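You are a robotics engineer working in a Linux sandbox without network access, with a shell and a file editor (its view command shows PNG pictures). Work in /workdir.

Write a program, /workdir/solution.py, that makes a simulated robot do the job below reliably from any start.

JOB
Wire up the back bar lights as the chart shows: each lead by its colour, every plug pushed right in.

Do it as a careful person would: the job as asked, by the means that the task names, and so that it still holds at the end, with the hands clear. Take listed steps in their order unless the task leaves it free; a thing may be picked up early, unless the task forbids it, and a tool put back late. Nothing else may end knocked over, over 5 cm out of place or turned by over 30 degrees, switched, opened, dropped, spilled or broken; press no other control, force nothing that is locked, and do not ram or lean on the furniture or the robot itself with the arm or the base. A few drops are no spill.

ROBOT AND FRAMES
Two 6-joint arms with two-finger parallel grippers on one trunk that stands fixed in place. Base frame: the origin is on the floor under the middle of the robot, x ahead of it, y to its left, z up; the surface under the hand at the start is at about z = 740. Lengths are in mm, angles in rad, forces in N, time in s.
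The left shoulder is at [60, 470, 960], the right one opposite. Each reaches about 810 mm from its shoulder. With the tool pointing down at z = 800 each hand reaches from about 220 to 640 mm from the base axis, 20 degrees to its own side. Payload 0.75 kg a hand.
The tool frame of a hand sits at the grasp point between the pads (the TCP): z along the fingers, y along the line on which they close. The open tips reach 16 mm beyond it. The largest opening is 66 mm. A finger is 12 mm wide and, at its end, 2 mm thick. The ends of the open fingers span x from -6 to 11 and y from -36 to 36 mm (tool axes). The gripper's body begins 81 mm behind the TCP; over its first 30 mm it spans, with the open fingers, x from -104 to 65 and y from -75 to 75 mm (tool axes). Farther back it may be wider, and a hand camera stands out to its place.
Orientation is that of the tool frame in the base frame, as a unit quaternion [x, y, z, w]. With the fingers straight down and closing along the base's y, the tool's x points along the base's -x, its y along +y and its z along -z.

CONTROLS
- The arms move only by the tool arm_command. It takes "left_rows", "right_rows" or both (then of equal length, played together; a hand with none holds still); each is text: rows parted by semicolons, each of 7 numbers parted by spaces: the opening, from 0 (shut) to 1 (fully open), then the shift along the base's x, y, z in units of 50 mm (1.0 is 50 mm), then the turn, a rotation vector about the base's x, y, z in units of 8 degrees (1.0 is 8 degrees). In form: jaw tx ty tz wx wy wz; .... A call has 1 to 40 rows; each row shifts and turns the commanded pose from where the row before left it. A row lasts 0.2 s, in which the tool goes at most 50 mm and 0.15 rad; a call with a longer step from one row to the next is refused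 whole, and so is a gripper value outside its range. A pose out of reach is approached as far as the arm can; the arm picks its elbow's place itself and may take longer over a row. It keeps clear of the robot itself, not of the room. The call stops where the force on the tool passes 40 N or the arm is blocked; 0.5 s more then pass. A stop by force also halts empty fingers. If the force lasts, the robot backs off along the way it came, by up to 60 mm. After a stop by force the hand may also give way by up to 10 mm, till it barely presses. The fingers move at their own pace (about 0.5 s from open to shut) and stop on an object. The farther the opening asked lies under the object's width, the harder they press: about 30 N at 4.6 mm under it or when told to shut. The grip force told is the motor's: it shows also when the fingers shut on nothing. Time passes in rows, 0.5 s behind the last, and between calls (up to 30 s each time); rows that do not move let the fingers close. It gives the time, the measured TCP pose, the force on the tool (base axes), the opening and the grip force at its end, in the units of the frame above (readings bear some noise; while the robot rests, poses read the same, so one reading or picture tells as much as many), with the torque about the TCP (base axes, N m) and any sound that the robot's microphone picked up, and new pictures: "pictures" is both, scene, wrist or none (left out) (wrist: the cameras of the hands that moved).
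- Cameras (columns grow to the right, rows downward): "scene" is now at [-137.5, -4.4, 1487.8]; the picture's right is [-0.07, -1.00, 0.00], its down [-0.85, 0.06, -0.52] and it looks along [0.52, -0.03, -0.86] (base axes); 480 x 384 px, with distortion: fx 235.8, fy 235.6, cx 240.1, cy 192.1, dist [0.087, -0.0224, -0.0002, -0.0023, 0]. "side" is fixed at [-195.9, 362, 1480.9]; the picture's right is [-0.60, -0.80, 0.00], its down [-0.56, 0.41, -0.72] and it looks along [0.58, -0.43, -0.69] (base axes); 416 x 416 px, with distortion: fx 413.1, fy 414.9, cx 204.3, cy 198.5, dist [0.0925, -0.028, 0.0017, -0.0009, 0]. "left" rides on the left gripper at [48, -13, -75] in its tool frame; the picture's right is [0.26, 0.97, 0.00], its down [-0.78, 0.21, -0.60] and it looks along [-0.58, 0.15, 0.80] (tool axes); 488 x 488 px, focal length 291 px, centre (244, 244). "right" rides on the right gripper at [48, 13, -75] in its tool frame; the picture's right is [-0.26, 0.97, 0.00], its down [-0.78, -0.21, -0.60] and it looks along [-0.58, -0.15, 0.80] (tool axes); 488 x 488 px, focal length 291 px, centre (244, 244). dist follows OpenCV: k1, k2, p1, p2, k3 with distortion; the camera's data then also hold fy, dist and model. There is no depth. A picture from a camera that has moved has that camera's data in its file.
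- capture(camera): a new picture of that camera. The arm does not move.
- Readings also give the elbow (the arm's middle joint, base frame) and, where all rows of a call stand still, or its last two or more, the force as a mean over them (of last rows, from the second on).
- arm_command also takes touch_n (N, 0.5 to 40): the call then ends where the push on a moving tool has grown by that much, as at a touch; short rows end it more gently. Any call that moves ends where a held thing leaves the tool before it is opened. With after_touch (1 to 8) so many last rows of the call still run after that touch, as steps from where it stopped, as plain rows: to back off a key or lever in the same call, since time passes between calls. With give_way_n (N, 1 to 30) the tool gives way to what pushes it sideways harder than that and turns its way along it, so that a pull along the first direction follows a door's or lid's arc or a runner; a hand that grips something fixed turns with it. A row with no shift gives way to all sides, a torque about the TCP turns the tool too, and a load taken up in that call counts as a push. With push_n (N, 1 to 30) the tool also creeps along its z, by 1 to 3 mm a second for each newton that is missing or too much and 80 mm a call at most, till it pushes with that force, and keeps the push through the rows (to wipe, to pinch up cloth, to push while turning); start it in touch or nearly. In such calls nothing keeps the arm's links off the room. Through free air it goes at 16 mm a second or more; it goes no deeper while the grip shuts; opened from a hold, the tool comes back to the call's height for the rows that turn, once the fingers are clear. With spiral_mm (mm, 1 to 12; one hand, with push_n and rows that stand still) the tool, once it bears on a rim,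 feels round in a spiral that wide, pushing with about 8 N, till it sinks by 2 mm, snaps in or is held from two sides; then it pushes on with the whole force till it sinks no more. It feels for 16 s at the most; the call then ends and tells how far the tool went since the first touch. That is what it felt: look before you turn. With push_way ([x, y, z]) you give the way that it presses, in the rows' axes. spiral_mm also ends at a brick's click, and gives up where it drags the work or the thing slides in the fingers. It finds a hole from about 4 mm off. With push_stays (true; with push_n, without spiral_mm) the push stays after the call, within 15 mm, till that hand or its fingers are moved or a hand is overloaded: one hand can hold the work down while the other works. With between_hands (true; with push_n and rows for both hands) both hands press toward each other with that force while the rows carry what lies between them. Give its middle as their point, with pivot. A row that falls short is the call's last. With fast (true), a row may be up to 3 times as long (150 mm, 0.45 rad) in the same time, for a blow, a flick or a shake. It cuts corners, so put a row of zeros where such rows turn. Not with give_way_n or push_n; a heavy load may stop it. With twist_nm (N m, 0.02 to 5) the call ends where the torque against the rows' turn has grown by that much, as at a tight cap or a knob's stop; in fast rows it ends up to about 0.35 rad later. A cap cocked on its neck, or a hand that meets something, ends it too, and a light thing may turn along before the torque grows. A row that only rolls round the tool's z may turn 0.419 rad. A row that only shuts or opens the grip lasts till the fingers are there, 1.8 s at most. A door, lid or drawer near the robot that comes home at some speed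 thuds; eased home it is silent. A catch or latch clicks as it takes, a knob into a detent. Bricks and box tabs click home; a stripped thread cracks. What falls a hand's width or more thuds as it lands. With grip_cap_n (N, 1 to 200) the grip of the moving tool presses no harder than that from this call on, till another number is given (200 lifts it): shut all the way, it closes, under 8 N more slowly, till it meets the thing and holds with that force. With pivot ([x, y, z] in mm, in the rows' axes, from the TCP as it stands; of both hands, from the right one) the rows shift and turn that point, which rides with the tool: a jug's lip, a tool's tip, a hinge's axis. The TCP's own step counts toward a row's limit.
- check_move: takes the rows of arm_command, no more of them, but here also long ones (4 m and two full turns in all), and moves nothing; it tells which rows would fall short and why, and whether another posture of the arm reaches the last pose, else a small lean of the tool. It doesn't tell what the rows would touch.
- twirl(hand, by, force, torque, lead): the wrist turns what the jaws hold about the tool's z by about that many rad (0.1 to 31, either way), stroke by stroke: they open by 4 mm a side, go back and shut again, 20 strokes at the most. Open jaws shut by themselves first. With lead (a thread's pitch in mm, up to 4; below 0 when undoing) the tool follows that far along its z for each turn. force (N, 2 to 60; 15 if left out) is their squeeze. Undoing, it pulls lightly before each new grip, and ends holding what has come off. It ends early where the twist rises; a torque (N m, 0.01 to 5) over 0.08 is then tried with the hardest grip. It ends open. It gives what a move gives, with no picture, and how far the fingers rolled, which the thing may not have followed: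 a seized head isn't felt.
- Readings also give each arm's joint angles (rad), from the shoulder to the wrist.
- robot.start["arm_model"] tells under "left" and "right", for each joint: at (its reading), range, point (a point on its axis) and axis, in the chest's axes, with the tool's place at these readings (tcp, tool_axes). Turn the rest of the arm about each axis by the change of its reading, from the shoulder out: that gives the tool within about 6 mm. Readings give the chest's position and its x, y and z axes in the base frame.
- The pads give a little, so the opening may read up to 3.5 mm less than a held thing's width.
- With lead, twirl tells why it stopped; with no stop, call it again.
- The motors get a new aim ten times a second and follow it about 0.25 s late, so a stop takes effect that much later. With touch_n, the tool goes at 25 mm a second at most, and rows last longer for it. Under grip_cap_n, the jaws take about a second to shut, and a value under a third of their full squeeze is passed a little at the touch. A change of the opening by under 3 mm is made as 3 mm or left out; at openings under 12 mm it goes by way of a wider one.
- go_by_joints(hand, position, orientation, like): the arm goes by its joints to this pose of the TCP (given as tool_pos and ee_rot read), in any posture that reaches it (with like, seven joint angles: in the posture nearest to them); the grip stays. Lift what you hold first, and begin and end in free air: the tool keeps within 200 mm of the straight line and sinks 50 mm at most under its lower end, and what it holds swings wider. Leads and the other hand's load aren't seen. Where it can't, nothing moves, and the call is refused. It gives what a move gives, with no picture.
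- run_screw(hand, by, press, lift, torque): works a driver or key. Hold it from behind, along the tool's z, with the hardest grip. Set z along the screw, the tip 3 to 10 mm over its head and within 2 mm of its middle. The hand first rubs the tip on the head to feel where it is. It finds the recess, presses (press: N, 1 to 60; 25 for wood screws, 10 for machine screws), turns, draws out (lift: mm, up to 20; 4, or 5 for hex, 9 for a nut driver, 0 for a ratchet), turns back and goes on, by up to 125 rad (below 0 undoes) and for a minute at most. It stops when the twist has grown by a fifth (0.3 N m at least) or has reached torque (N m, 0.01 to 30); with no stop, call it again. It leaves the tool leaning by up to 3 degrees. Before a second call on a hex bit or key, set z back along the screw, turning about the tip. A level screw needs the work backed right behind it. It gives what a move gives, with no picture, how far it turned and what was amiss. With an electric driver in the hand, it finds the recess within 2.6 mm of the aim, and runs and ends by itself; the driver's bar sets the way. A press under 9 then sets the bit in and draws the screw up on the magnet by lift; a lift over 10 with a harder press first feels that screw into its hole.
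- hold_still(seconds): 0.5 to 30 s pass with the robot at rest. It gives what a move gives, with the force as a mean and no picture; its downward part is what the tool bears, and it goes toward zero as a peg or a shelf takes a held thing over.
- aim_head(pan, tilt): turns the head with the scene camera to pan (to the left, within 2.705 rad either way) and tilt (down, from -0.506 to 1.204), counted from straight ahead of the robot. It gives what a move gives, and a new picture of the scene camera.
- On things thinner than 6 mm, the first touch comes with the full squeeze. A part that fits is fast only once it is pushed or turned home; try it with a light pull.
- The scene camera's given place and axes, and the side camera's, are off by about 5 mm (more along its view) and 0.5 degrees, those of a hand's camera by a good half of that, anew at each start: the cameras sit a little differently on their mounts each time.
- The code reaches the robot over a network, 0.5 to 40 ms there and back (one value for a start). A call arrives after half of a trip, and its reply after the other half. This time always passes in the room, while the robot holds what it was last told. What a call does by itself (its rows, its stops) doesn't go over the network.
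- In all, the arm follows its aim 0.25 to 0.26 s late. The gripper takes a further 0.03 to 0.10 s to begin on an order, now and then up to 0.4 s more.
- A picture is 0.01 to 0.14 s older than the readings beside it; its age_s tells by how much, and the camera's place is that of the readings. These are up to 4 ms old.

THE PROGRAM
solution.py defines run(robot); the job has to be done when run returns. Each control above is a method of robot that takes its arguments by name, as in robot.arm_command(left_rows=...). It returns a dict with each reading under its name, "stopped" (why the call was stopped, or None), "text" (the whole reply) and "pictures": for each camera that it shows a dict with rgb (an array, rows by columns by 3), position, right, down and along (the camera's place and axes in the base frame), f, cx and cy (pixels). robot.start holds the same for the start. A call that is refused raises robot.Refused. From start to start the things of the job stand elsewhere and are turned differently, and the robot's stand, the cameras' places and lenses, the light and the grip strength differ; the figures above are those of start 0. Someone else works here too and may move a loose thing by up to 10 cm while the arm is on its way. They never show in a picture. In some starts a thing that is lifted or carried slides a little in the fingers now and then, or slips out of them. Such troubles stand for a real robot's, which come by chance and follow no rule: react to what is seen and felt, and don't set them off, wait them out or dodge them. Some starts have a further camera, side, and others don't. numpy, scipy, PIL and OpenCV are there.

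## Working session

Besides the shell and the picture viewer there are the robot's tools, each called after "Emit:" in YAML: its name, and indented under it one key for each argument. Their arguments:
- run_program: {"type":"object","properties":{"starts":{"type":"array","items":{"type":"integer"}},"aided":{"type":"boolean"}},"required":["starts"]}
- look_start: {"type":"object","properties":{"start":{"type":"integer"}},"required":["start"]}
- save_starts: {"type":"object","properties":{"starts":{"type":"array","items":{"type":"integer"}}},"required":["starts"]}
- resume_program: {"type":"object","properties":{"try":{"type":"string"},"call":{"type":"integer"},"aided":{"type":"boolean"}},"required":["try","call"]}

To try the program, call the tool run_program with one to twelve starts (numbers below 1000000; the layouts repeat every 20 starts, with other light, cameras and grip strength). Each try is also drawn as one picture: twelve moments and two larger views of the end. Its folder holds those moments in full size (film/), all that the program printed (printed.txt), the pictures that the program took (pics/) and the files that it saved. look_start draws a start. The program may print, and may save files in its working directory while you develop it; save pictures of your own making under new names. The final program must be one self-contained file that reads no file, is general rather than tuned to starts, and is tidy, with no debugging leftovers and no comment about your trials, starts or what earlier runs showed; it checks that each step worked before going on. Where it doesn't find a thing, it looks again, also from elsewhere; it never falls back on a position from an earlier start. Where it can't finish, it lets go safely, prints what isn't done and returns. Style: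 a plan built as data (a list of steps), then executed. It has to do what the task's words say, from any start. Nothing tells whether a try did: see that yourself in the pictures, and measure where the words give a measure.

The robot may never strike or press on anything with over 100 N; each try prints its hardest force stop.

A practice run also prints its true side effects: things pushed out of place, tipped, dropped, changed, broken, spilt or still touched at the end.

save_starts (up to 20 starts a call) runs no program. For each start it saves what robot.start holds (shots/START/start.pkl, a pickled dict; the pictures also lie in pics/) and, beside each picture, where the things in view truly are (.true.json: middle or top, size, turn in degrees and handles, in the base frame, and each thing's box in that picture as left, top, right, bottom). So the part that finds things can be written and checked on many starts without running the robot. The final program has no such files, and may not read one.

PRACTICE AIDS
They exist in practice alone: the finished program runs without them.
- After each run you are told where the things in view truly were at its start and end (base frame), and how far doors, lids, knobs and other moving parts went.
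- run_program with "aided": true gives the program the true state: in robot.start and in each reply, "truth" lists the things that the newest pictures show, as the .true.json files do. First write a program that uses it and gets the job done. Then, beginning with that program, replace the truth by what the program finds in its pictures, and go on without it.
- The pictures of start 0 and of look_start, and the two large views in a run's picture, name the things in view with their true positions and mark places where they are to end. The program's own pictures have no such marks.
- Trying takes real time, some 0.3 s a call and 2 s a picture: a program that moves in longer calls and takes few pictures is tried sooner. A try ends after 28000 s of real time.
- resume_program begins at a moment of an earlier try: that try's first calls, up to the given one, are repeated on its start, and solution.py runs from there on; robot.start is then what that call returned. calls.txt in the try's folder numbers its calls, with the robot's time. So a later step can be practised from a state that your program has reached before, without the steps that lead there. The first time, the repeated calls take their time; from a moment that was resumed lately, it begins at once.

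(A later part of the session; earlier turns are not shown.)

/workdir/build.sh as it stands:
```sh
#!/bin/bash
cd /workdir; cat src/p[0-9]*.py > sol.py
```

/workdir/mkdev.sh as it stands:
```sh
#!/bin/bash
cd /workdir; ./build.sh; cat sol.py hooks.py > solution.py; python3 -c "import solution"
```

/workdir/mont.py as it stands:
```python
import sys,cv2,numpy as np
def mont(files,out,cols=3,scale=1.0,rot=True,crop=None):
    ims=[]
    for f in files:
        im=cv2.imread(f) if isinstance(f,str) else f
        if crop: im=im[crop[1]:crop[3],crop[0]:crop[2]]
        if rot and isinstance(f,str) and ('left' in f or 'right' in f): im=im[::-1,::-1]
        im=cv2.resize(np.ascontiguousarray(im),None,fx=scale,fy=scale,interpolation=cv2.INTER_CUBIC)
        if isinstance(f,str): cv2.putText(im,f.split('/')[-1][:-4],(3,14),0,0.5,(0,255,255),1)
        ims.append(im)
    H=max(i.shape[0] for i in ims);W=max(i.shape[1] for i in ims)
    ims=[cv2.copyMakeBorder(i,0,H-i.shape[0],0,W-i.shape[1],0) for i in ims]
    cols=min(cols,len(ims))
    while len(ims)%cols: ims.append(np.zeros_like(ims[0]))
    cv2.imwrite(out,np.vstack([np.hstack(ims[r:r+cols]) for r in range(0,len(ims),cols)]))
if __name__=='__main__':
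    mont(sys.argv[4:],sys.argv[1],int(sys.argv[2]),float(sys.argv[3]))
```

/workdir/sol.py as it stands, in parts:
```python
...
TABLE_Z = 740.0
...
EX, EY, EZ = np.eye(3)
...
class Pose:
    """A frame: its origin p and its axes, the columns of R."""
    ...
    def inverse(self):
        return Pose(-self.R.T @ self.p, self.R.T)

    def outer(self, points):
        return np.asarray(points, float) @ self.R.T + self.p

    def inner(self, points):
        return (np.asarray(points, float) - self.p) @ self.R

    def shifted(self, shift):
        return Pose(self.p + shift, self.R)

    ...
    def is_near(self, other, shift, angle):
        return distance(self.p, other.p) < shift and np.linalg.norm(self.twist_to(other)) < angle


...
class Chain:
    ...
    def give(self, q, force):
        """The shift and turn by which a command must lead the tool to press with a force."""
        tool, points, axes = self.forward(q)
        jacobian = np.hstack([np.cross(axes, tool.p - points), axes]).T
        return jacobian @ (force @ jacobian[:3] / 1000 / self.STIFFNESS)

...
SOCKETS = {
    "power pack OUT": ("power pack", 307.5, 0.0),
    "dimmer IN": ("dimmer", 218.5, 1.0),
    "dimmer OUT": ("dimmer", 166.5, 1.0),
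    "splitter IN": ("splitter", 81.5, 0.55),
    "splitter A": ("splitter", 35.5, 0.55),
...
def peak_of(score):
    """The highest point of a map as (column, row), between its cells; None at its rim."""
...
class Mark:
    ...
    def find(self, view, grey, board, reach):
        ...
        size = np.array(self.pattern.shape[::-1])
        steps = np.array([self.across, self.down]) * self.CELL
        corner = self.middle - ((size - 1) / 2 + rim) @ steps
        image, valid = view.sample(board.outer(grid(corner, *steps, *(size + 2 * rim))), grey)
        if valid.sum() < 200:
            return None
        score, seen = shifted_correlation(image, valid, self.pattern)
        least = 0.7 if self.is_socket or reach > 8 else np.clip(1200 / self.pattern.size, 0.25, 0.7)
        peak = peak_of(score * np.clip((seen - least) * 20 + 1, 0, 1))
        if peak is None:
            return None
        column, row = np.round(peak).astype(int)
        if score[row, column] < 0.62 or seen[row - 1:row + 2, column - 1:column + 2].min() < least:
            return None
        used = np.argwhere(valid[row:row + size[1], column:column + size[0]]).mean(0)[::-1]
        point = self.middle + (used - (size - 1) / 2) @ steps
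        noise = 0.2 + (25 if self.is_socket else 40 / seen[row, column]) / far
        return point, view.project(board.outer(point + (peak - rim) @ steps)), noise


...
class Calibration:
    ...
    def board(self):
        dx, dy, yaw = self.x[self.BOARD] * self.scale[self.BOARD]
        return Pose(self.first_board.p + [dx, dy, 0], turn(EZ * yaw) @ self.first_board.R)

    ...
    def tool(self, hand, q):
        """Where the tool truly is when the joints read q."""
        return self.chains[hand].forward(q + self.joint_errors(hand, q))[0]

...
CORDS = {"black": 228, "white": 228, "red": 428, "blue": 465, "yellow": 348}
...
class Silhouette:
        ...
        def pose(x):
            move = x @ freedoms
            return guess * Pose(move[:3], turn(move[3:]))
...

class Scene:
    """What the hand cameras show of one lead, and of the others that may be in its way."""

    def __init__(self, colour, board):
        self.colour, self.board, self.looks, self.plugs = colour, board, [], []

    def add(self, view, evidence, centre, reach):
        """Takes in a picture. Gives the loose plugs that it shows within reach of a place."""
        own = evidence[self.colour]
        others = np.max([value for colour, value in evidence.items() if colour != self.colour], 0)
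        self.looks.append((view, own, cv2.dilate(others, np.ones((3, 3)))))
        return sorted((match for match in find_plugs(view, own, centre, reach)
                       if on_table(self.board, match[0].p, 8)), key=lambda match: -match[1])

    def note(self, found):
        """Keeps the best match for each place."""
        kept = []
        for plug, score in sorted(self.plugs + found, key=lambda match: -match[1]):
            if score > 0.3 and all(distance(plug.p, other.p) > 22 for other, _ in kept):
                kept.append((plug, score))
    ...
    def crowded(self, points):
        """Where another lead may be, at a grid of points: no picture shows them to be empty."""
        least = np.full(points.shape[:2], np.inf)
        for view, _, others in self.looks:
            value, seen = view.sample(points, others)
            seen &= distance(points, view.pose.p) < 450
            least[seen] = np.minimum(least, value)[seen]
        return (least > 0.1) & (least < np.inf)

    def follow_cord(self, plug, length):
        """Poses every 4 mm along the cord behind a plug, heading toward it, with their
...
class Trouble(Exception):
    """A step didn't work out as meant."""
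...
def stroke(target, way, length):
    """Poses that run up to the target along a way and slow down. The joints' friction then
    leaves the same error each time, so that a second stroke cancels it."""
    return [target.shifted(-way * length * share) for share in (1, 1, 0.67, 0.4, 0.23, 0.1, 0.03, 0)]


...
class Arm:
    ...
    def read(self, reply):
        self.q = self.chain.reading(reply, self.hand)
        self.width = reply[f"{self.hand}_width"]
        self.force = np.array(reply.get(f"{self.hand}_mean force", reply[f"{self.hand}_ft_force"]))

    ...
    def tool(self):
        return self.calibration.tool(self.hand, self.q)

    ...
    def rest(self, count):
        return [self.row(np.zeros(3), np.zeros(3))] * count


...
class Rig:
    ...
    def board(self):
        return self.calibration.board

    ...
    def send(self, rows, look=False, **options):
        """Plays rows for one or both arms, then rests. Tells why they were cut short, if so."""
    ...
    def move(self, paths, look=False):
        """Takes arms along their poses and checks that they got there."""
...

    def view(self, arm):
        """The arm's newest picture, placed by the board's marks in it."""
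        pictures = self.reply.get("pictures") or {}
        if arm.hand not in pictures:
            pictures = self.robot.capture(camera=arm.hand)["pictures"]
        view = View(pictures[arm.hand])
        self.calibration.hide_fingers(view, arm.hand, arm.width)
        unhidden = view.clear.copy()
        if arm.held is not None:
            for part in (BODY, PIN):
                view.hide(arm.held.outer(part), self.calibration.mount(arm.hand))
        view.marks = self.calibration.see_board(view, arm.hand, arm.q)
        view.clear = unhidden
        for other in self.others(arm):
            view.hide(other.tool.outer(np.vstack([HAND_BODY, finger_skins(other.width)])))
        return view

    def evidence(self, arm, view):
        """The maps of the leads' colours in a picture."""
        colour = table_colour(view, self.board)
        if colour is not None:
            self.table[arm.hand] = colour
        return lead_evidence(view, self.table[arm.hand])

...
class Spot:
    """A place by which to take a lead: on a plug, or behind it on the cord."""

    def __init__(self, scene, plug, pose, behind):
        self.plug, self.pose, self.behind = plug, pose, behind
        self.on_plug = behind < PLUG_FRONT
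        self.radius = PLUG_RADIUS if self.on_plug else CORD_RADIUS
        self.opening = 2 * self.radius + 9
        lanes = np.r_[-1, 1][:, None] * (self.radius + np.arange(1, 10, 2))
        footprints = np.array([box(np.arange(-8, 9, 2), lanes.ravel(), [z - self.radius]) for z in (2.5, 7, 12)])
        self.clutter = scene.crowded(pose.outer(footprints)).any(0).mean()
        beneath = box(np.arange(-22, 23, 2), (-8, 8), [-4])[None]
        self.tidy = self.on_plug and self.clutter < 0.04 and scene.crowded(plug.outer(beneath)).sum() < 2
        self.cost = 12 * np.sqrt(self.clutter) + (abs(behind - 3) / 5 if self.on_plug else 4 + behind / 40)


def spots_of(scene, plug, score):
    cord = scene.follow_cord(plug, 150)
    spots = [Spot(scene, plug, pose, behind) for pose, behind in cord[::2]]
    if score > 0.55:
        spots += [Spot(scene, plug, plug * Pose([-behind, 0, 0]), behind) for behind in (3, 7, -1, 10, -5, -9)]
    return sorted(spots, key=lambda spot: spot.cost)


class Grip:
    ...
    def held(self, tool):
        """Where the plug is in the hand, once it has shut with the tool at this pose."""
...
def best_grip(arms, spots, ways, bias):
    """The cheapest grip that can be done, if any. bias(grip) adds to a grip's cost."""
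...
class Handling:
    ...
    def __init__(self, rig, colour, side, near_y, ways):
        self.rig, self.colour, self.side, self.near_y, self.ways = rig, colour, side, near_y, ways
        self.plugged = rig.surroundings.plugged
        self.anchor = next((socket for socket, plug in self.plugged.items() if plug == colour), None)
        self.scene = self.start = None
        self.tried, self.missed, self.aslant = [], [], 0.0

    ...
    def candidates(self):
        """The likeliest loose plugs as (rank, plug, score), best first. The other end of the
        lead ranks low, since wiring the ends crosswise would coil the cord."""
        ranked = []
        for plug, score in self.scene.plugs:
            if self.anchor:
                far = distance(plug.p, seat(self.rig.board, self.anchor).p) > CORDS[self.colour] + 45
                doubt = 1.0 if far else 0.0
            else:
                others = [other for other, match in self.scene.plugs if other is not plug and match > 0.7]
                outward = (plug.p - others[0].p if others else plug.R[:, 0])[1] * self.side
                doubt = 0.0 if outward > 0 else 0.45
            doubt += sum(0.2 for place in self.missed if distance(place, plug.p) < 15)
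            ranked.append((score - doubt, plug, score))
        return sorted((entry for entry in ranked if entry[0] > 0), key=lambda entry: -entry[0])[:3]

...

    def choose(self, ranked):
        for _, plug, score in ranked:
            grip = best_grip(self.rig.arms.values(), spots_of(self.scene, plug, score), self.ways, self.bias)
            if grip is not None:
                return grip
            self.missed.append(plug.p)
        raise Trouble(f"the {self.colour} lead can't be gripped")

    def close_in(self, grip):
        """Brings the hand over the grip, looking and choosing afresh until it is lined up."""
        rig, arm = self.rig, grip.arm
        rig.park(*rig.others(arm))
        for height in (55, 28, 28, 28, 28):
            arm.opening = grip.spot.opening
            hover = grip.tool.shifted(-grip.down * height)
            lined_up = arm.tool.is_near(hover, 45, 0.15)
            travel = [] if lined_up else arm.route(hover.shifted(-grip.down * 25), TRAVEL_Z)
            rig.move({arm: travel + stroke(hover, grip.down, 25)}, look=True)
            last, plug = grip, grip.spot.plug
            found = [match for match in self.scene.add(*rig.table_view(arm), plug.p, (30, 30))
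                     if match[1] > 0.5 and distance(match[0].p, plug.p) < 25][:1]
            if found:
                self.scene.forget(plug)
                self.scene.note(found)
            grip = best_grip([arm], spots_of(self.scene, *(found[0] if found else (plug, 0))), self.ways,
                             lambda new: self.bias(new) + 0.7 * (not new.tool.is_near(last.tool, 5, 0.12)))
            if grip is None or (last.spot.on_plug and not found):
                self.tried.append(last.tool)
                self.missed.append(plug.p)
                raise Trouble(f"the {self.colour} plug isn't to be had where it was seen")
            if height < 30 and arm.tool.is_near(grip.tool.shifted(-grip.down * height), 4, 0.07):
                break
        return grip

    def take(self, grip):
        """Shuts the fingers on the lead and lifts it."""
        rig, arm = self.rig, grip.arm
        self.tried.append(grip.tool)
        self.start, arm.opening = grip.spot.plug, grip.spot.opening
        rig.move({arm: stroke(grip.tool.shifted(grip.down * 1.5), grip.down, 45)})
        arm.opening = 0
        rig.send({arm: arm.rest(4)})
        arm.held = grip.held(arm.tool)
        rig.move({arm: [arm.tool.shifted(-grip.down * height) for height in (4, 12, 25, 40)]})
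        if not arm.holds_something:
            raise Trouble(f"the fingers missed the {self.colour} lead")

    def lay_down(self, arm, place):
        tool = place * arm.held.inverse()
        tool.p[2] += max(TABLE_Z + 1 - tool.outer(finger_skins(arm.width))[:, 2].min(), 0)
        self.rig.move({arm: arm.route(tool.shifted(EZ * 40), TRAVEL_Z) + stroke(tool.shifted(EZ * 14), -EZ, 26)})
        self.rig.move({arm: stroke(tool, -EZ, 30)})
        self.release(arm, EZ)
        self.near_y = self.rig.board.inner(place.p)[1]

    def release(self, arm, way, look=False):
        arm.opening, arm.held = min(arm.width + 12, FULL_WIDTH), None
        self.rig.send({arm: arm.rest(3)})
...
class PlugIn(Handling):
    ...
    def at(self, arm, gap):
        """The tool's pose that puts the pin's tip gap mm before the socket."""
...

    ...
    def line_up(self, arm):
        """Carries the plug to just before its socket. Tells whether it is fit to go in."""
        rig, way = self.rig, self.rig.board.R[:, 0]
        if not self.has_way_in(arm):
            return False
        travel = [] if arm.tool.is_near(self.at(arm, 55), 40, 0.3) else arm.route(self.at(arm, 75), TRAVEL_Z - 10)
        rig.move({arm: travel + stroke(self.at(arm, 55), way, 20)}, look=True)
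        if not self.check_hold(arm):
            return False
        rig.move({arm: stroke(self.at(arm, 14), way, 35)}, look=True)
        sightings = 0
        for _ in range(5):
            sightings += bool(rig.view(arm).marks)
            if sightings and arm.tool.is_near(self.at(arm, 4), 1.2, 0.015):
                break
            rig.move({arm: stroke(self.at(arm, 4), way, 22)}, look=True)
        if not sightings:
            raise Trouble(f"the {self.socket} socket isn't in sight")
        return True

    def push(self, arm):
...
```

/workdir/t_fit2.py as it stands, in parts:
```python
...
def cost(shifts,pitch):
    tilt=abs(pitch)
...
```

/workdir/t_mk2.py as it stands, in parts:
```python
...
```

View /workdir/v/p.png

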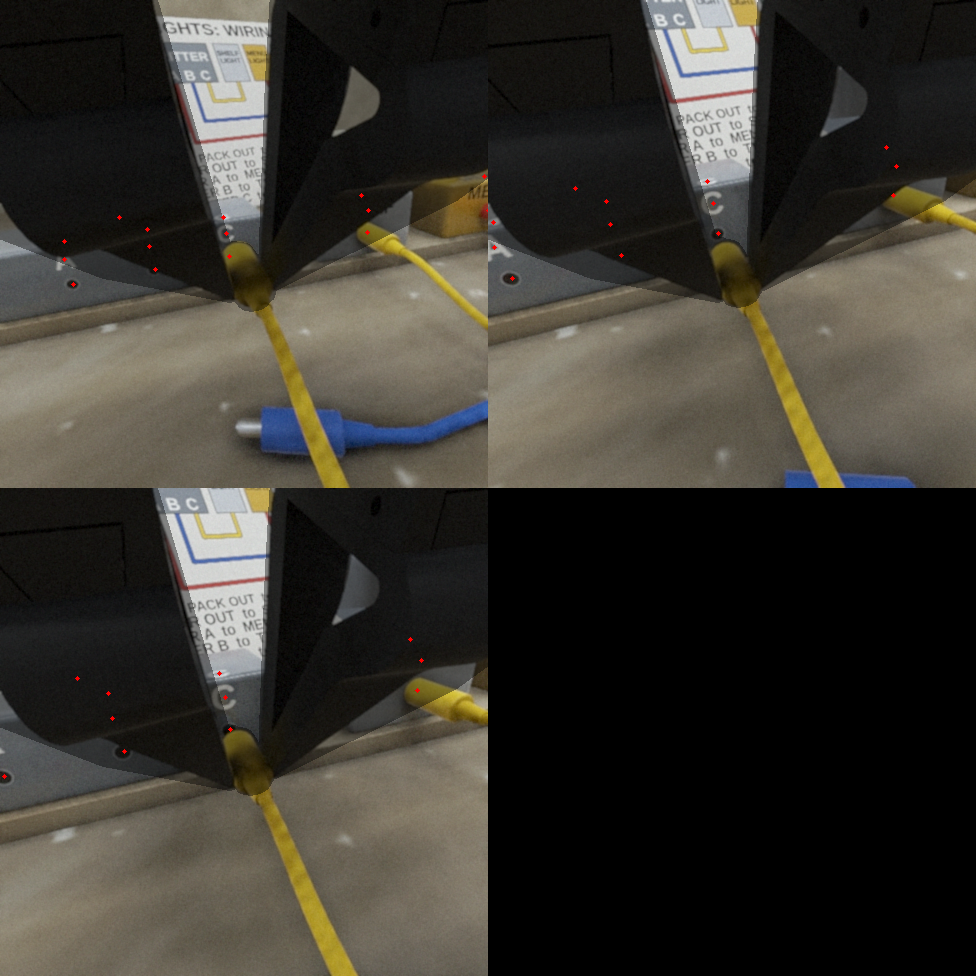

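```bash
cd /workdir && ls runs/011_start19 | grep -v jpg; python - <<'EOF'
import re
def sub(f,a,b):
    s=open(f).read();assert s.count(a)==1,(f,a,s.count(a));open(f,'w').write(s.replace(a,b))
import glob
P={f.split('/')[1][:2]:f for f in glob.glob('src/p*.py')}
sub(P['p2'],"""        peak = peak_of(score * np.clip((seen - least) * 20 + 1, 0, 1))
        if peak is None:
            return None
        column, row = np.round(peak).astype(int)
        if score[row, column] < 0.62 or seen[row - 1:row + 2, column - 1:column + 2].min() < least:
            return None
""","""        needed = 0.62 + 1.3 * np.maximum(least - seen, 0)
        least *= 0.7 if reach < 8 else 1.0
        peak = peak_of(score * np.clip((seen - least) * 20 + 1, 0, 1))
        if peak is None:
            return None
        column, row = np.round(peak).astype(int)
        if (score < needed)[row, column] or seen[row - 1:row + 2, column - 1:column + 2].min() < least:
            return None
""")
sub(P['p2'],"""        needed = 0.62 + 1.3 * np.maximum(least - seen, 0)
        least *= 0.7 if reach < 8 else 1.0
""","""        needed = 0.62 + 1.3 * np.maximum(least - seen, 0)
        if reach < 8 and least > 0.5:  # a near match may be hidden more, if it is the better
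            least = 0.5
""")
sub(P['p4'],"""class Scene:
    \"\"\"What the hand cameras show of one lead, and of the others that may be in its way.\"\"\"

    def __init__(self, colour, board):
        self.colour, self.board, self.looks, self.plugs = colour, board, [], []

    def add(self, view, evidence, centre, reach):
        \"\"\"Takes in a picture. Gives the loose plugs that it shows within reach of a place.\"\"\"
        own = evidence[self.colour]
        others = np.max([value for colour, value in evidence.items() if colour != self.colour], 0)
        self.looks.append((view, own, cv2.dilate(others, np.ones((3, 3)))))
""","""def other_leads(view, evidence, colour):
    \"\"\"Where a picture shows leads of other colours. Flecks on the table, and the shadow and
    gleam along the lead itself, would pass for white or black ones and are left out.\"\"\"
    per_mm = view.focal[0] / (view.pose.p[2] - TABLE_Z + 20)
    beside = cv2.distanceTransform(np.uint8(evidence[colour] <= 0), cv2.DIST_L2, 3) < 1 + 1.8 * per_mm
    others = np.zeros_like(beside)
    for other in set(CORDS) - {colour}:
        shows = evidence[other] > 0.1
        if other in ("black", "white"):
            shows &= ~beside
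            _, labels, boxes, _ = cv2.connectedComponentsWithStats(np.uint8(shows | (view.clear == 0)))
            shows &= (np.hypot(*boxes.T[2:4]) > 18 * per_mm)[labels]
        others |= shows
    return cv2.dilate(np.float32(others), np.ones((3, 3)))


class Scene:
    \"\"\"What the hand cameras show of one lead, and of the others that may be in its way.\"\"\"

    def __init__(self, colour, board):
        self.colour, self.board, self.looks, self.plugs = colour, board, [], []

    def add(self, view, evidence, centre, reach):
        \"\"\"Takes in a picture. Gives the loose plugs that it shows within reach of a place.\"\"\"
        own = evidence[self.colour]
        self.looks.append((view, own, other_leads(view, evidence, self.colour)))
""")
sub(P['p4'],"return (least > 0.1) & (least < np.inf)","return (least > 0.5) & (least < np.inf)")
sub(P['p6'],"""    def view(self, arm):
""","""    def shut(self, arm):
        \"\"\"Eases the fingertips off what they press on, and shuts them.\"\"\"
        ease = arm.chain.give(arm.q, EZ * max(arm.force[2] - 5, 0))
        rows = [arm.row(ease[:3], ease[3:])]
        arm.opening = 0
        if self.send({arm: rows + arm.rest(4)}):
            self.send({arm: arm.rest(4)})

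    def view(self, arm):
""")
sub(P['p7'],"""    \"\"\"A place by which to take a lead: on a plug, or behind it on the cord.\"\"\"

    def __init__(self, scene, plug, pose, behind):""","""    \"\"\"A place by which to take a lead: on a plug, or behind it on the cord. It is tidy if
    other leads leave the plug free, or nearly so where some leniency is given.\"\"\"

    def __init__(self, scene, plug, pose, behind, leniency):""")
sub(P['p7'],"""        self.tidy = self.on_plug and self.clutter < 0.04 and scene.crowded(plug.outer(beneath)).sum() < 2
""","""        self.tidy = (self.on_plug and self.clutter < 0.04 + 0.08 * leniency
                     and scene.crowded(plug.outer(beneath)).sum() < 2 + 6 * leniency)
""")
sub(P['p7'],"""def spots_of(scene, plug, score):
    cord = scene.follow_cord(plug, 150)
    spots = [Spot(scene, plug, pose, behind) for pose, behind in cord[::2]]
    if score > 0.55:
        spots += [Spot(scene, plug, plug * Pose([-behind, 0, 0]), behind) for behind in (3, 7, -1, 10, -5, -9)]
    return sorted(spots, key=lambda spot: spot.cost)
""","""def spots_of(scene, plug, score, leniency):
    places = scene.follow_cord(plug, 150)[::2]
    if score > 0.55:
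        places += [(plug * Pose([-behind, 0, 0]), behind) for behind in (3, 7, -1, 10, -5, -9)]
    return [Spot(scene, plug, pose, behind, leniency) for pose, behind in places]
""")
f=P['p8']
sub(f,"self.tried, self.missed, self.aslant = [], [], 0.0","self.tried, self.missed, self.aslant, self.laid = [], [], 0.0, 0")
sub(f,"""    def choose(self, ranked):
        for _, plug, score in ranked:
            grip = best_grip(self.rig.arms.values(), spots_of(self.scene, plug, score), self.ways, self.bias)
""","""    def spots(self, plug, score):
        return spots_of(self.scene, plug, score, max(self.laid - 1, 0))

    def choose(self, ranked):
        for _, plug, score in ranked:
            grip = best_grip(self.rig.arms.values(), self.spots(plug, score), self.ways, self.bias)
""")
sub(f,"spots_of(self.scene, *(found[0] if found else (plug, 0)))","self.spots(*(found[0] if found else (plug, 0)))")
sub(f,"""        arm.opening = 0
        rig.send({arm: arm.rest(4)})
        arm.held = grip.held(arm.tool)""","""        rig.shut(arm)
        arm.held = grip.held(arm.tool)""")
sub(f,"""        arm.opening = 0
        rig.send({arm: arm.rest(4)})
        arm.held = arm.tool.inverse()""","""        rig.shut(arm)
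        arm.held = arm.tool.inverse()""")
sub(f,"""        self.near_y = self.rig.board.inner(place.p)[1]

""","""        self.near_y = self.rig.board.inner(place.p)[1]
        self.laid += 1

""")
sub(f,"""        if self.anchor:
            cost[span > CORDS[self.colour] - 30] = np.inf
        return cost""","""        if self.anchor:
            return np.where(span > CORDS[self.colour] - 30, np.inf, cost)
        return cost + np.maximum(self.side * (y - SOCKETS[self.socket][1]), 0) / 60""")
sub(f,"""        rig.move({arm: stroke(self.at(arm, 14), way, 35)}, look=True)
        sightings = 0
        for _ in range(5):
            sightings += bool(rig.view(arm).marks)
            if sightings and arm.tool.is_near(self.at(arm, 4), 1.2, 0.015):
                break
            rig.move({arm: stroke(self.at(arm, 4), way, 22)}, look=True)
        if not sightings:
            raise Trouble(f"the {self.socket} socket isn't in sight")
        return True
""","""        for shift in ([0, 0, 0], [0, 0, 8], [-5, 6, 14], [-5, -6, 14], [-15, 0, 30]):
            rig.move({arm: stroke(self.at(arm, 14).shifted(shift), way, 35)}, look=True)
            if rig.view(arm).marks:
                break
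        else:
            raise Trouble(f"the {self.socket} socket isn't in sight")
        for _ in range(4):
            rig.move({arm: stroke(self.at(arm, 4), way, 22)}, look=True)
            rig.view(arm)
            if arm.tool.is_near(self.at(arm, 4), 1.2, 0.015):
                break
        return True
""")
EOF
./mkdev.sh; python t_mk2.py | grep -v skipped | head -40
```

```text
calls.txt
film
film.png
log.pkl
out.txt
pics
printed.txt
solution.py
239
    splitter, front: IN reach 9.7 score 0.01 seen -0.00 (np.int64(0), np.int64(0)) (77, 63) False
    splitter, front: A reach 7.4 score 0.58 seen 0.53 (np.int64(35), np.int64(19)) (55, 49) False
    splitter, front: C reach 5.6 score 0.41 seen 0.51 (np.int64(34), np.int64(36)) (39, 37) False
    menu light, front: MENU reach 9.0 score 0.11 seen 0.50 (np.int64(92), np.int64(25)) (93, 57) False
    splitter C reach 5.8 score 0.00 seen -0.00 (np.int64(0), np.int64(0)) (41, 39) False
0
240
    splitter, front: A reach 7.8 score 0.82 seen 0.52 (np.int64(33), np.int64(25)) (61, 51) False
    splitter, front: C reach 5.2 score 0.94 seen 0.64 (np.int64(18), np.int64(16)) (37, 35) [ 0.5 -0.3]
    splitter C reach 5.2 score 0.96 seen 0.55 (np.int64(20), np.int64(17)) (39, 35) False
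1
241
    splitter, front: A reach 8.1 score 0.32 seen 0.66 (np.int64(39), np.int64(48)) (65, 53) False
    splitter, front: C reach 5.1 score 0.90 seen 0.54 (np.int64(19), np.int64(16)) (37, 35) [ 0.3 -0.7]
    splitter B reach 6.0 score 0.00 seen 0.00 (np.int64(0), np.int64(0)) (45, 39) False
    splitter C reach 5.2 score 0.33 seen 0.67 (np.int64(14), np.int64(30)) (39, 35) False
    shelf light reach 6.0 score 0.00 seen 0.00 (np.int64(0), np.int64(0)) (57, 39) False
1
```

```bash
cd /workdir && cat > summ.py <<'EOF'
import sys,glob,re
for d in sorted(glob.glob('runs/%s_*'%sys.argv[1]),key=lambda d:int(d.split('start')[1])):
    L=open(d+'/out.txt').read().split('\n');steps=[];an=[];cur=None;F=[]
    for l in L:
        w=l.split()
        if '=====' in l: cur=[w[2][:3]+'-'+(''.join(l.split('=====')[1].split('{')[0].split()[1:]).replace('splitter','').replace('light','')[:7]),0];steps.append(cur)
        if ' take w' in l: cur[1]+=1
        m=re.search(r'gap .* (None|-?\d+\.\d) \[',l)
        if 'SNAP' in l:
            F.append(max(int(x) for x in re.findall(r'/(-?\d+),',l.split('*')[0])))
        if any(k in l for k in('TROUBLE','STOP','NOSNAP','hold False','PRESS','Error','Not done','Left for','Stopped','REFUSED')) or (m and (m[1]=='None' or float(m[1])>1.4)):
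            an.append('    '+re.sub(r' +',' ',l).replace('the force on the tool passed its limit','force').replace('stopped in ','').split('(the read')[0].split('; the comm')[0][:130]+' <'+(cur[0] if cur else '')+'>')
    print(d[5:],L[-3][:40],'|',L[-2],'| maxF',max(F or [0]),'|',' '.join('%s:%d'%tuple(s) for s in steps if s[1]>1))
    print('\n'.join(an[:int(sys.argv[2]) if len(sys.argv)>2 else 8])) if an else 0
EOF
python summ.py 011
```

```text
011_start3 Every plug is right in. | 371 END real 1082 cpu 51 | maxF 32 | whi-aside:2 yel-shelf:2 red-menu:2 blu-till:2 blu-B:2
    315 STOP row 1 (left hand): force at 40 N  <bla-dimmerI>
011_start19 Not done: blue lead into till light | 735 END real 2404 cpu 109 | maxF 30 | red-menu:2 blu-till:10 yel-C:3 blu-B:3 whi-IN:2 blu-till:10 blu-till:10
    230 TROUBLE in carry_out : the blue lead won't come to lie well <blu-till>
    Left for later: the blue lead won't come to lie well. <blu-till>
    245 TROUBLE in line_up : the splitter C socket isn't in sight <yel-C>
    264 TROUBLE in line_up : the splitter C socket isn't in sight <yel-C>
    326 STOP row 6 (left hand): force at 48 N  <blu-B>
    326 TROUBLE in lay_down : a move was cut short: row 6 (left hand): force at 48 N  <blu-B>
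    363 STOP row 1 (left hand): the arm was blocked <blu-B>
    387 STOP row 2 (left hand): the arm was blocked <red-A>
```

Emit:
run_program:
  starts: [0,1,2,4,5,6,7,8,9,10,11,12]

```text
start 0: the program ran to its end; ended at 805 s after 376 calls; force stops 0; side effects: none; picture: runs/012_start0/film.png
truly, at the start (base frame, mm): black lead middle [349.0, 128.0, 743.0]; black plug middle [351.0, 265.0, 746.0], turned -1.0 degrees; black plug middle [349.0, -9.0, 746.0], turned 0.0 degrees; white lead middle [394.0, -218.0, 743.0]; white plug middle [383.0, -82.0, 746.0], turned 4.0 degrees; white plug middle [406.0, -354.0, 746.0], turned 5.0 degrees; red lead middle [357.0, -103.0, 743.0]; red plug middle [398.0, 130.0, 746.0], turned -15.0 degrees; red plug middle [316.0, -336.0, 746.0], turned -6.0 degrees; blue lead middle [270.0, 21.0, 743.0]; blue plug middle [224.0, 273.0, 746.0], turned -142.0 degrees; blue plug middle [256.0, -227.0, 746.0], turned -25.0 degrees; yellow lead middle [289.0, 74.0, 743.0]; yellow plug middle [279.0, 271.0, 746.0], turned -177.0 degrees; yellow plug middle [286.0, -122.0, 747.0], turned 176.0 degrees; wiring chart middle [713.0, -97.0, 873.0], turned -79.0 degrees
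truly, at the end (base frame, mm): black lead middle [358.0, 263.0, 763.0]; black plug middle [432.0, 310.0, 771.0], turned -65.0 degrees; black plug middle [432.0, 221.0, 770.0], turned -102.0 degrees; white lead middle [358.0, 124.0, 760.0]; white plug middle [432.0, 169.0, 770.0], turned 96.0 degrees; white plug middle [432.0, 84.0, 770.0], turned 107.0 degrees; red lead middle [330.0, -108.0, 753.0]; red plug middle [432.0, 38.0, 770.0], turned 75.0 degrees; red plug middle [432.0, -250.0, 770.0], turned 94.0 degrees; blue lead middle [327.0, -177.0, 757.0]; blue plug middle [432.0, -8.0, 770.0], turned 90.0 degrees; blue plug middle [431.0, -350.0, 770.0], turned -88.0 degrees; yellow lead middle [328.0, -105.0, 755.0]; yellow plug middle [432.0, -54.0, 770.0], turned 93.0 degrees; yellow plug middle [431.0, -150.0, 770.0], turned 92.0 degrees

start 1: the program ran to its end; ended at 637 s after 311 calls; force stops 0; side effects: none; picture: runs/012_start1/film.png
truly, at the start (base frame, mm): black lead middle [360.0, 198.0, 743.0]; black plug middle [372.0, 334.0, 746.0], turned -6.0 degrees; black plug middle [348.0, 62.0, 746.0], turned -4.0 degrees; white lead middle [360.0, -248.0, 743.0]; white plug middle [364.0, -111.0, 746.0], turned -2.0 degrees; white plug middle [358.0, -384.0, 746.0], turned -1.0 degrees; red lead middle [324.0, -89.0, 743.0]; red plug middle [327.0, 148.0, 746.0], turned -17.0 degrees; red plug middle [321.0, -325.0, 746.0], turned 50.0 degrees; blue lead middle [293.0, -1.0, 743.0]; blue plug middle [281.0, 255.0, 746.0], turned -175.0 degrees; blue plug middle [258.0, -251.0, 746.0], turned 157.0 degrees; yellow lead middle [223.0, 112.0, 743.0]; yellow plug middle [234.0, 308.0, 746.0], turned -177.0 degrees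; yellow plug middle [213.0, -85.0, 746.0], turned 28.0 degrees
truly, at the end (base frame, mm): black lead middle [358.0, 263.0, 762.0]; black plug middle [432.0, 310.0, 770.0], turned 73.0 degrees; black plug middle [432.0, 221.0, 770.0], turned -91.0 degrees; white lead middle [358.0, 125.0, 762.0]; white plug middle [432.0, 169.0, 770.0], turned 92.0 degrees; white plug middle [432.0, 84.0, 770.0], turned 100.0 degrees; red lead middle [330.0, -103.0, 752.0]; red plug middle [432.0, 38.0, 770.0], turned 107.0 degrees; red plug middle [431.0, -250.0, 770.0], turned 89.0 degrees; blue lead middle [329.0, -181.0, 753.0]; blue plug middle [432.0, -8.0, 770.0], turned 98.0 degrees; blue plug middle [432.0, -350.0, 770.0], turned 94.0 degrees; yellow lead middle [328.0, -107.0, 756.0]; yellow plug middle [432.0, -54.0, 770.0], turned 89.0 degrees; yellow plug middle [432.0, -150.0, 770.0], turned -92.0 degrees

start 2: the program ran to its end; ended at 613 s after 308 calls; force stops 0; side effects: none; picture: runs/012_start2/film.png
truly, at the start (base frame, mm): black lead middle [376.0, 231.0, 743.0]; black plug middle [381.0, 368.0, 746.0], turned -2.0 degrees; black plug middle [372.0, 94.0, 746.0], turned -1.0 degrees; white lead middle [290.0, -161.0, 743.0]; white plug middle [290.0, -24.0, 746.0], turned 0.0 degrees; white plug middle [291.0, -297.0, 746.0], turned 1.0 degrees; red lead middle [373.0, -9.0, 743.0]; red plug middle [408.0, 222.0, 746.0], turned -135.0 degrees; red plug middle [338.0, -241.0, 746.0], turned 170.0 degrees; blue lead middle [353.0, 103.0, 743.0]; blue plug middle [324.0, 358.0, 746.0], turned 8.0 degrees; blue plug middle [395.0, -148.0, 746.0], turned 6.0 degrees; yellow lead middle [232.0, 45.0, 743.0]; yellow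 plug middle [249.0, 241.0, 746.0], turned -179.0 degrees; yellow plug middle [215.0, -151.0, 746.0], turned 26.0 degrees; wiring chart middle [675.0, 166.0, 873.0], turned -88.0 degrees
truly, at the end (base frame, mm): black lead middle [358.0, 314.0, 762.0]; black plug middle [432.0, 360.0, 770.0], turned -82.0 degrees; black plug middle [432.0, 271.0, 770.0], turned -92.0 degrees; white lead middle [358.0, 174.0, 759.0]; white plug middle [432.0, 219.0, 769.0], turned 107.0 degrees; white plug middle [431.0, 134.0, 769.0], turned 105.0 degrees; red lead middle [329.0, -55.0, 753.0]; red plug middle [432.0, 88.0, 770.0], turned 90.0 degrees; red plug middle [431.0, -200.0, 770.0], turned -7.0 degrees; blue lead middle [328.0, -130.0, 756.0]; blue plug middle [432.0, 42.0, 770.0], turned -91.0 degrees; blue plug middle [431.0, -300.0, 770.0], turned 89.0 degrees; yellow lead middle [328.0, -58.0, 755.0]; yellow plug middle [432.0, -4.0, 770.0], turned 90.0 degrees; yellow plug middle [432.0, -100.0, 770.0], turned -91.0 degrees; wiring chart middle [675.0, 166.0, 873.0], turned -88.0 degrees

start 4: the program ran to its end; ended at 712 s after 344 calls; force stops 0; side effects: none; picture: runs/012_start4/film.png
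truly, at the start (base frame, mm): black lead middle [364.0, 193.0, 744.0]; black plug middle [392.0, 327.0, 746.0], turned -10.0 degrees; black plug middle [340.0, 58.0, 746.0], turned -11.0 degrees; white lead middle [334.0, -180.0, 745.0]; white plug middle [397.0, -58.0, 747.0], turned -28.0 degrees; white plug middle [285.0, -307.0, 746.0], turned -20.0 degrees; red lead middle [358.0, 98.0, 743.0]; red plug middle [327.0, 333.0, 746.0], turned 7.0 degrees; red plug middle [389.0, -137.0, 746.0], turned 8.0 degrees; blue lead middle [312.0, 132.0, 743.0]; blue plug middle [291.0, 388.0, 746.0], turned -163.0 degrees; blue plug middle [333.0, -124.0, 746.0], turned 16.0 degrees; yellow lead middle [222.0, 151.0, 743.0]; yellow plug middle [237.0, 347.0, 746.0], turned -178.0 degrees; yellow plug middle [208.0, -45.0, 746.0], turned 27.0 degrees
truly, at the end (base frame, mm): black lead middle [359.0, 313.0, 764.0]; black plug middle [432.0, 360.0, 770.0], turned -89.0 degrees; black plug middle [432.0, 271.0, 770.0], turned 90.0 degrees; white lead middle [358.0, 174.0, 760.0]; white plug middle [432.0, 219.0, 769.0], turned 126.0 degrees; white plug middle [432.0, 134.0, 770.0], turned 100.0 degrees; red lead middle [334.0, -63.0, 753.0]; red plug middle [432.0, 88.0, 770.0], turned -92.0 degrees; red plug middle [432.0, -200.0, 770.0], turned 92.0 degrees; blue lead middle [330.0, -125.0, 752.0]; blue plug middle [432.0, 42.0, 770.0], turned -91.0 degrees; blue plug middle [431.0, -300.0, 770.0], turned 96.0 degrees; yellow lead middle [328.0, -58.0, 756.0]; yellow plug middle [432.0, -4.0, 770.0], turned 91.0 degrees; yellow plug middle [432.0, -100.0, 770.0], turned 144.0 degrees

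start 5: the program ran to its end; ended at 719 s after 345 calls; force stops 1, the hardest at 40 N; side effects: none; picture: runs/012_start5/film.png
truly, at the start (base frame, mm): black lead middle [421.0, 163.0, 743.0]; black plug middle [382.0, 294.0, 746.0], turned 16.0 degrees; black plug middle [461.0, 32.0, 746.0], turned 16.0 degrees; white lead middle [448.0, -195.0, 745.0]; white plug middle [465.0, -59.0, 746.0], turned 173.0 degrees; white plug middle [428.0, -330.0, 747.0], turned -176.0 degrees; red lead middle [453.0, 62.0, 743.0]; red plug middle [509.0, 292.0, 746.0], turned -21.0 degrees; red plug middle [395.0, -167.0, 746.0], turned -4.0 degrees; blue lead middle [419.0, -208.0, 748.0]; blue plug middle [378.0, 43.0, 746.0], turned 178.0 degrees; blue plug middle [464.0, -458.0, 746.0], turned -173.0 degrees; yellow lead middle [332.0, -91.0, 743.0]; yellow plug middle [345.0, 105.0, 746.0], turned -178.0 degrees; yellow plug middle [318.0, -288.0, 746.0], turned 27.0 degrees
truly, at the end (base frame, mm): black lead middle [458.0, 213.0, 761.0]; black plug middle [532.0, 260.0, 770.0], turned -161.0 degrees; black plug middle [532.0, 171.0, 770.0], turned 94.0 degrees; white lead middle [458.0, 75.0, 763.0]; white plug middle [532.0, 119.0, 770.0], turned 91.0 degrees; red lead middle [427.0, -158.0, 756.0]; red plug middle [531.0, -13.0, 770.0], turned -84.0 degrees; red plug middle [532.0, -300.0, 770.0], turned 168.0 degrees; blue lead middle [431.0, -231.0, 752.0]; blue plug middle [531.0, -58.0, 771.0], turned -46.0 degrees; blue plug middle [532.0, -400.0, 770.0], turned 91.0 degrees; yellow lead middle [429.0, -158.0, 755.0]; yellow plug middle [532.0, -104.0, 770.0], turned 91.0 degrees; yellow plug middle [531.0, -200.0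, 770.0], turned -104.0 degrees

start 6: the program ran to its end; ended at 670 s after 341 calls; force stops 0; side effects: none; picture: runs/012_start6/film.png
truly, at the start (base frame, mm): black lead middle [420.0, 195.0, 743.0]; black plug middle [451.0, 328.0, 746.0], turned -14.0 degrees; black plug middle [389.0, 62.0, 746.0], turned -13.0 degrees; white lead middle [394.0, -214.0, 743.0]; white plug middle [443.0, -87.0, 746.0], turned -21.0 degrees; white plug middle [346.0, -343.0, 746.0], turned -20.0 degrees; red lead middle [331.0, 63.0, 743.0]; red plug middle [325.0, 299.0, 746.0], turned -149.0 degrees; red plug middle [336.0, -174.0, 746.0], turned 14.0 degrees; blue lead middle [306.0, -98.0, 743.0]; blue plug middle [387.0, 142.0, 746.0], turned 147.0 degrees; blue plug middle [265.0, -351.0, 746.0], turned 10.0 degrees; yellow lead middle [259.0, 73.0, 743.0]; yellow plug middle [258.0, 269.0, 746.0], turned -174.0 degrees; yellow plug middle [259.0, -124.0, 746.0], turned 31.0 degrees
truly, at the end (base frame, mm): black lead middle [408.0, 262.0, 764.0]; black plug middle [482.0, 309.0, 771.0], turned -70.0 degrees; black plug middle [482.0, 221.0, 770.0], turned 89.0 degrees; white lead middle [408.0, 124.0, 761.0]; white plug middle [482.0, 169.0, 770.0], turned -91.0 degrees; white plug middle [482.0, 84.0, 770.0], turned 93.0 degrees; red lead middle [381.0, -99.0, 752.0]; red plug middle [482.0, 38.0, 770.0], turned 92.0 degrees; red plug middle [482.0, -250.0, 770.0], turned -104.0 degrees; blue lead middle [378.0, -180.0, 753.0]; blue plug middle [482.0, -9.0, 770.0], turned -88.0 degrees; blue plug middle [481.0, -350.0, 770.0], turned 88.0 degrees; yellow lead middle [378.0, -107.0, 756.0]; yellow plug middle [482.0, -54.0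, 770.0], turned 98.0 degrees; yellow plug middle [482.0, -150.0, 770.0], turned 95.0 degrees

start 7: the program ran to its end; ended at 664 s after 327 calls; force stops 0; side effects: none; picture: runs/012_start7/film.png
truly, at the start (base frame, mm): black lead middle [345.0, 130.0, 743.0]; black plug middle [351.0, 267.0, 746.0], turned -3.0 degrees; black plug middle [341.0, -6.0, 746.0], turned -1.0 degrees; white lead middle [342.0, -228.0, 743.0]; white plug middle [391.0, -100.0, 746.0], turned -22.0 degrees; white plug middle [293.0, -355.0, 746.0], turned -20.0 degrees; red lead middle [409.0, -61.0, 743.0]; red plug middle [410.0, 176.0, 746.0], turned -4.0 degrees; red plug middle [407.0, -298.0, 746.0], turned 2.0 degrees; blue lead middle [272.0, 85.0, 743.0]; blue plug middle [274.0, 341.0, 746.0], turned -174.0 degrees; blue plug middle [270.0, -172.0, 746.0], turned 12.0 degrees; yellow lead middle [216.0, -19.0, 743.0]; yellow plug middle [224.0, 177.0, 746.0], turned -177.0 degrees; yellow plug middle [207.0, -216.0, 746.0], turned 28.0 degrees
truly, at the end (base frame, mm): black lead middle [358.0, 263.0, 764.0]; black plug middle [432.0, 310.0, 771.0], turned 21.0 degrees; black plug middle [432.0, 221.0, 770.0], turned -89.0 degrees; white lead middle [358.0, 124.0, 763.0]; white plug middle [432.0, 169.0, 770.0], turned 86.0 degrees; white plug middle [432.0, 84.0, 770.0], turned 90.0 degrees; red lead middle [329.0, -107.0, 753.0]; red plug middle [432.0, 38.0, 770.0], turned 90.0 degrees; red plug middle [431.0, -250.0, 770.0], turned 86.0 degrees; blue lead middle [328.0, -179.0, 756.0]; blue plug middle [432.0, -8.0, 770.0], turned 80.0 degrees; blue plug middle [431.0, -350.0, 770.0], turned 90.0 degrees; yellow lead middle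 [328.0, -107.0, 755.0]; yellow plug middle [431.0, -54.0, 770.0], turned 89.0 degrees; yellow plug middle [432.0, -150.0, 770.0], turned -94.0 degrees

start 8: the program ran to its end; ended at 799 s after 376 calls; force stops 0; side effects: none; picture: runs/012_start8/film.png
truly, at the start (base frame, mm): black lead middle [280.0, 161.0, 745.0]; black plug middle [317.0, 292.0, 746.0], turned 170.0 degrees; black plug middle [219.0, 40.0, 750.0], turned 144.0 degrees; white lead middle [332.0, -241.0, 743.0]; white plug middle [366.0, -108.0, 746.0], turned -14.0 degrees; white plug middle [296.0, -373.0, 746.0], turned -15.0 degrees; red lead middle [330.0, 80.0, 744.0]; red plug middle [382.0, 305.0, 746.0], turned -6.0 degrees; red plug middle [330.0, -140.0, 746.0], turned 29.0 degrees; blue lead middle [345.0, 32.0, 743.0]; blue plug middle [284.0, 282.0, 746.0], turned -167.0 degrees; blue plug middle [408.0, -217.0, 746.0], turned -167.0 degrees; yellow lead middle [213.0, -28.0, 743.0]; yellow plug middle [214.0, 168.0, 746.0], turned -169.0 degrees; yellow plug middle [212.0, -225.0, 746.0], turned 21.0 degrees
truly, at the end (base frame, mm): black lead middle [358.0, 263.0, 764.0]; black plug middle [432.0, 310.0, 771.0], turned 15.0 degrees; black plug middle [432.0, 221.0, 770.0], turned -76.0 degrees; white lead middle [358.0, 125.0, 760.0]; white plug middle [432.0, 169.0, 769.0], turned 97.0 degrees; white plug middle [432.0, 84.0, 770.0], turned 124.0 degrees; red lead middle [335.0, -108.0, 751.0]; red plug middle [432.0, 38.0, 769.0], turned 101.0 degrees; red plug middle [431.0, -250.0, 770.0], turned 107.0 degrees; blue lead middle [330.0, -178.0, 752.0]; blue plug middle [432.0, -8.0, 770.0], turned -91.0 degrees; blue plug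 middle [431.0, -350.0, 770.0], turned 90.0 degrees; yellow lead middle [328.0, -106.0, 756.0]; yellow plug middle [432.0, -54.0, 770.0], turned 90.0 degrees; yellow plug middle [432.0, -150.0, 770.0], turned -91.0 degrees

start 9: the program ran to its end; ended at 882 s after 417 calls; force stops 2, the hardest at 44 N; side effects: none; picture: runs/012_start9/film.png
truly, at the start (base frame, mm): black lead middle [505.0, 282.0, 743.0]; black plug middle [512.0, 418.0, 746.0], turned -3.0 degrees; black plug middle [500.0, 145.0, 746.0], turned -2.0 degrees; white lead middle [472.0, -235.0, 743.0]; white plug middle [500.0, -101.0, 746.0], turned -12.0 degrees; white plug middle [444.0, -369.0, 746.0], turned -11.0 degrees; red lead middle [426.0, 95.0, 744.0]; red plug middle [414.0, 332.0, 746.0], turned -178.0 degrees; red plug middle [446.0, -141.0, 747.0], turned -156.0 degrees; blue lead middle [459.0, 12.0, 743.0]; blue plug middle [516.0, 262.0, 747.0], turned 70.0 degrees; blue plug middle [409.0, -240.0, 746.0], turned 7.0 degrees; yellow lead middle [330.0, 40.0, 743.0]; yellow plug middle [325.0, 236.0, 746.0], turned -173.0 degrees; yellow plug middle [335.0, -157.0, 746.0], turned 32.0 degrees
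truly, at the end (base frame, mm): black lead middle [458.0, 263.0, 762.0]; black plug middle [532.0, 310.0, 770.0], turned 88.0 degrees; black plug middle [532.0, 221.0, 770.0], turned -109.0 degrees; white lead middle [458.0, 122.0, 760.0]; white plug middle [532.0, 169.0, 770.0], turned 93.0 degrees; white plug middle [532.0, 84.0, 770.0], turned -99.0 degrees; red lead middle [429.0, -108.0, 757.0]; red plug middle [531.0, 39.0, 770.0], turned 85.0 degrees; red plug middle [532.0, -250.0, 770.0], turned 93.0 degrees; blue lead middle [429.0, -181.0, 751.0]; blue plug middle [532.0, -9.0, 770.0], turned -88.0 degrees; blue plug middle [531.0, -350.0, 770.0], turned -106.0 degrees; yellow lead middle [429.0, -101.0, 754.0]; yellow plug middle [531.0, -54.0, 769.0], turned -96.0 degrees; yellow plug middle [532.0, -150.0, 770.0], turned -116.0 degrees

start 10: the program ran to its end; ended at 707 s after 339 calls; force stops 2, the hardest at 40 N; side effects: none; picture: runs/012_start10/film.png
truly, at the start (base frame, mm): black lead middle [476.0, 198.0, 743.0]; black plug middle [507.0, 332.0, 746.0], turned -13.0 degrees; black plug middle [446.0, 65.0, 746.0], turned -12.0 degrees; white lead middle [465.0, -206.0, 743.0]; white plug middle [461.0, -69.0, 746.0], turned 1.0 degrees; white plug middle [470.0, -342.0, 746.0], turned 2.0 degrees; red lead middle [413.0, -45.0, 744.0]; red plug middle [400.0, 191.0, 747.0], turned 17.0 degrees; red plug middle [420.0, -282.0, 746.0], turned 2.0 degrees; blue lead middle [400.0, 90.0, 743.0]; blue plug middle [429.0, 344.0, 746.0], turned 179.0 degrees; blue plug middle [370.0, -165.0, 746.0], turned 131.0 degrees; yellow lead middle [392.0, 147.0, 744.0]; yellow plug middle [389.0, 343.0, 746.0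], turned 180.0 degrees; yellow plug middle [413.0, -48.0, 750.0], turned 179.0 degrees
truly, at the end (base frame, mm): black lead middle [458.0, 313.0, 762.0]; black plug middle [532.0, 360.0, 770.0], turned 81.0 degrees; black plug middle [532.0, 271.0, 770.0], turned 85.0 degrees; white lead middle [458.0, 174.0, 762.0]; white plug middle [532.0, 219.0, 770.0], turned -91.0 degrees; white plug middle [532.0, 134.0, 770.0], turned 92.0 degrees; red lead middle [429.0, -61.0, 756.0]; red plug middle [532.0, 88.0, 770.0], turned 91.0 degrees; red plug middle [532.0, -200.0, 770.0], turned 92.0 degrees; blue lead middle [428.0, -126.0, 753.0]; blue plug middle [532.0, -300.0, 770.0], turned -95.0 degrees; yellow lead middle [429.0, -51.0, 753.0]; yellow plug middle [532.0, -100.0, 770.0], turned 92.0 degrees

start 11: the program ran to its end; ended at 605 s after 302 calls; force stops 0; side effects: none; picture: runs/012_start11/film.png
truly, at the start (base frame, mm): black lead middle [288.0, 196.0, 743.0]; black plug middle [280.0, 333.0, 746.0], turned 3.0 degrees; black plug middle [297.0, 60.0, 746.0], turned 4.0 degrees; white lead middle [370.0, -234.0, 743.0]; white plug middle [408.0, -102.0, 746.0], turned -16.0 degrees; white plug middle [334.0, -366.0, 746.0], turned -15.0 degrees; red lead middle [334.0, 30.0, 743.0]; red plug middle [343.0, 266.0, 746.0], turned -6.0 degrees; red plug middle [325.0, -207.0, 746.0], turned 0.0 degrees; blue lead middle [240.0, 41.0, 743.0]; blue plug middle [214.0, 296.0, 746.0], turned 6.0 degrees; blue plug middle [271.0, -212.0, 746.0], turned -1.0 degrees; yellow lead middle [234.0, 5.0, 744.0]; yellow plug middle [254.0, 200.0, 746.0], turned -2.0 degrees; yellow plug middle [238.0, -188.0, 746.0], turned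 11.0 degrees; wiring chart middle [770.0, 116.0, 873.0], turned -98.0 degrees
truly, at the end (base frame, mm): black lead middle [358.0, 263.0, 762.0]; black plug middle [432.0, 310.0, 770.0], turned -33.0 degrees; black plug middle [432.0, 221.0, 770.0], turned -92.0 degrees; white lead middle [358.0, 124.0, 761.0]; white plug middle [432.0, 169.0, 769.0], turned -104.0 degrees; red lead middle [329.0, -106.0, 753.0]; red plug middle [432.0, 38.0, 770.0], turned -10.0 degrees; red plug middle [432.0, -250.0, 770.0], turned 93.0 degrees; blue lead middle [328.0, -181.0, 756.0]; blue plug middle [432.0, -8.0, 770.0], turned -90.0 degrees; blue plug middle [432.0, -350.0, 770.0], turned 90.0 degrees; yellow lead middle [329.0, -109.0, 755.0]; yellow plug middle [432.0, -54.0, 770.0], turned 94.0 degrees; yellow plug middle [432.0, -150.0, 770.0], turned 92.0 degrees

start 12: the program ran to its end; ended at 708 s after 344 calls; force stops 2, the hardest at 40 N; side effects: none; picture: runs/012_start12/film.png
truly, at the start (base frame, mm): black lead middle [352.0, 146.0, 743.0]; black plug middle [316.0, 279.0, 746.0], turned 15.0 degrees; black plug middle [389.0, 15.0, 746.0], turned 16.0 degrees; white lead middle [446.0, -212.0, 743.0]; white plug middle [454.0, -75.0, 746.0], turned -4.0 degrees; white plug middle [440.0, -348.0, 746.0], turned -2.0 degrees; red lead middle [367.0, -138.0, 745.0]; red plug middle [407.0, 92.0, 747.0], turned -23.0 degrees; red plug middle [363.0, -374.0, 746.0], turned -1.0 degrees; blue lead middle [424.0, -1.0, 743.0]; blue plug middle [462.0, 252.0, 746.0], turned 178.0 degrees; blue plug middle [385.0, -255.0, 746.0], turned 4.0 degrees; yellow lead middle [298.0, -114.0, 743.0]; yellow plug middle [291.0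, 83.0, 746.0], turned -172.0 degrees; yellow plug middle [306.0, -310.0, 746.0], turned 33.0 degrees
truly, at the end (base frame, mm): black lead middle [408.0, 213.0, 763.0]; black plug middle [481.0, 260.0, 771.0], turned 5.0 degrees; black plug middle [482.0, 171.0, 770.0], turned 95.0 degrees; white lead middle [408.0, 75.0, 762.0]; white plug middle [482.0, 119.0, 770.0], turned 92.0 degrees; white plug middle [482.0, 34.0, 770.0], turned 92.0 degrees; red lead middle [379.0, -160.0, 756.0]; red plug middle [482.0, -12.0, 770.0], turned -104.0 degrees; red plug middle [482.0, -300.0, 770.0], turned 92.0 degrees; blue lead middle [379.0, -230.0, 752.0]; blue plug middle [482.0, -58.0, 770.0], turned 74.0 degrees; blue plug middle [482.0, -400.0, 770.0], turned 89.0 degrees; yellow lead middle [379.0, -147.0, 755.0]; yellow plug middle [482.0, -104.0, 770.0], turned 90.0 degrees; yellow plug middle [482.0, -200.0, 770.0], turned -125.0 degrees
```

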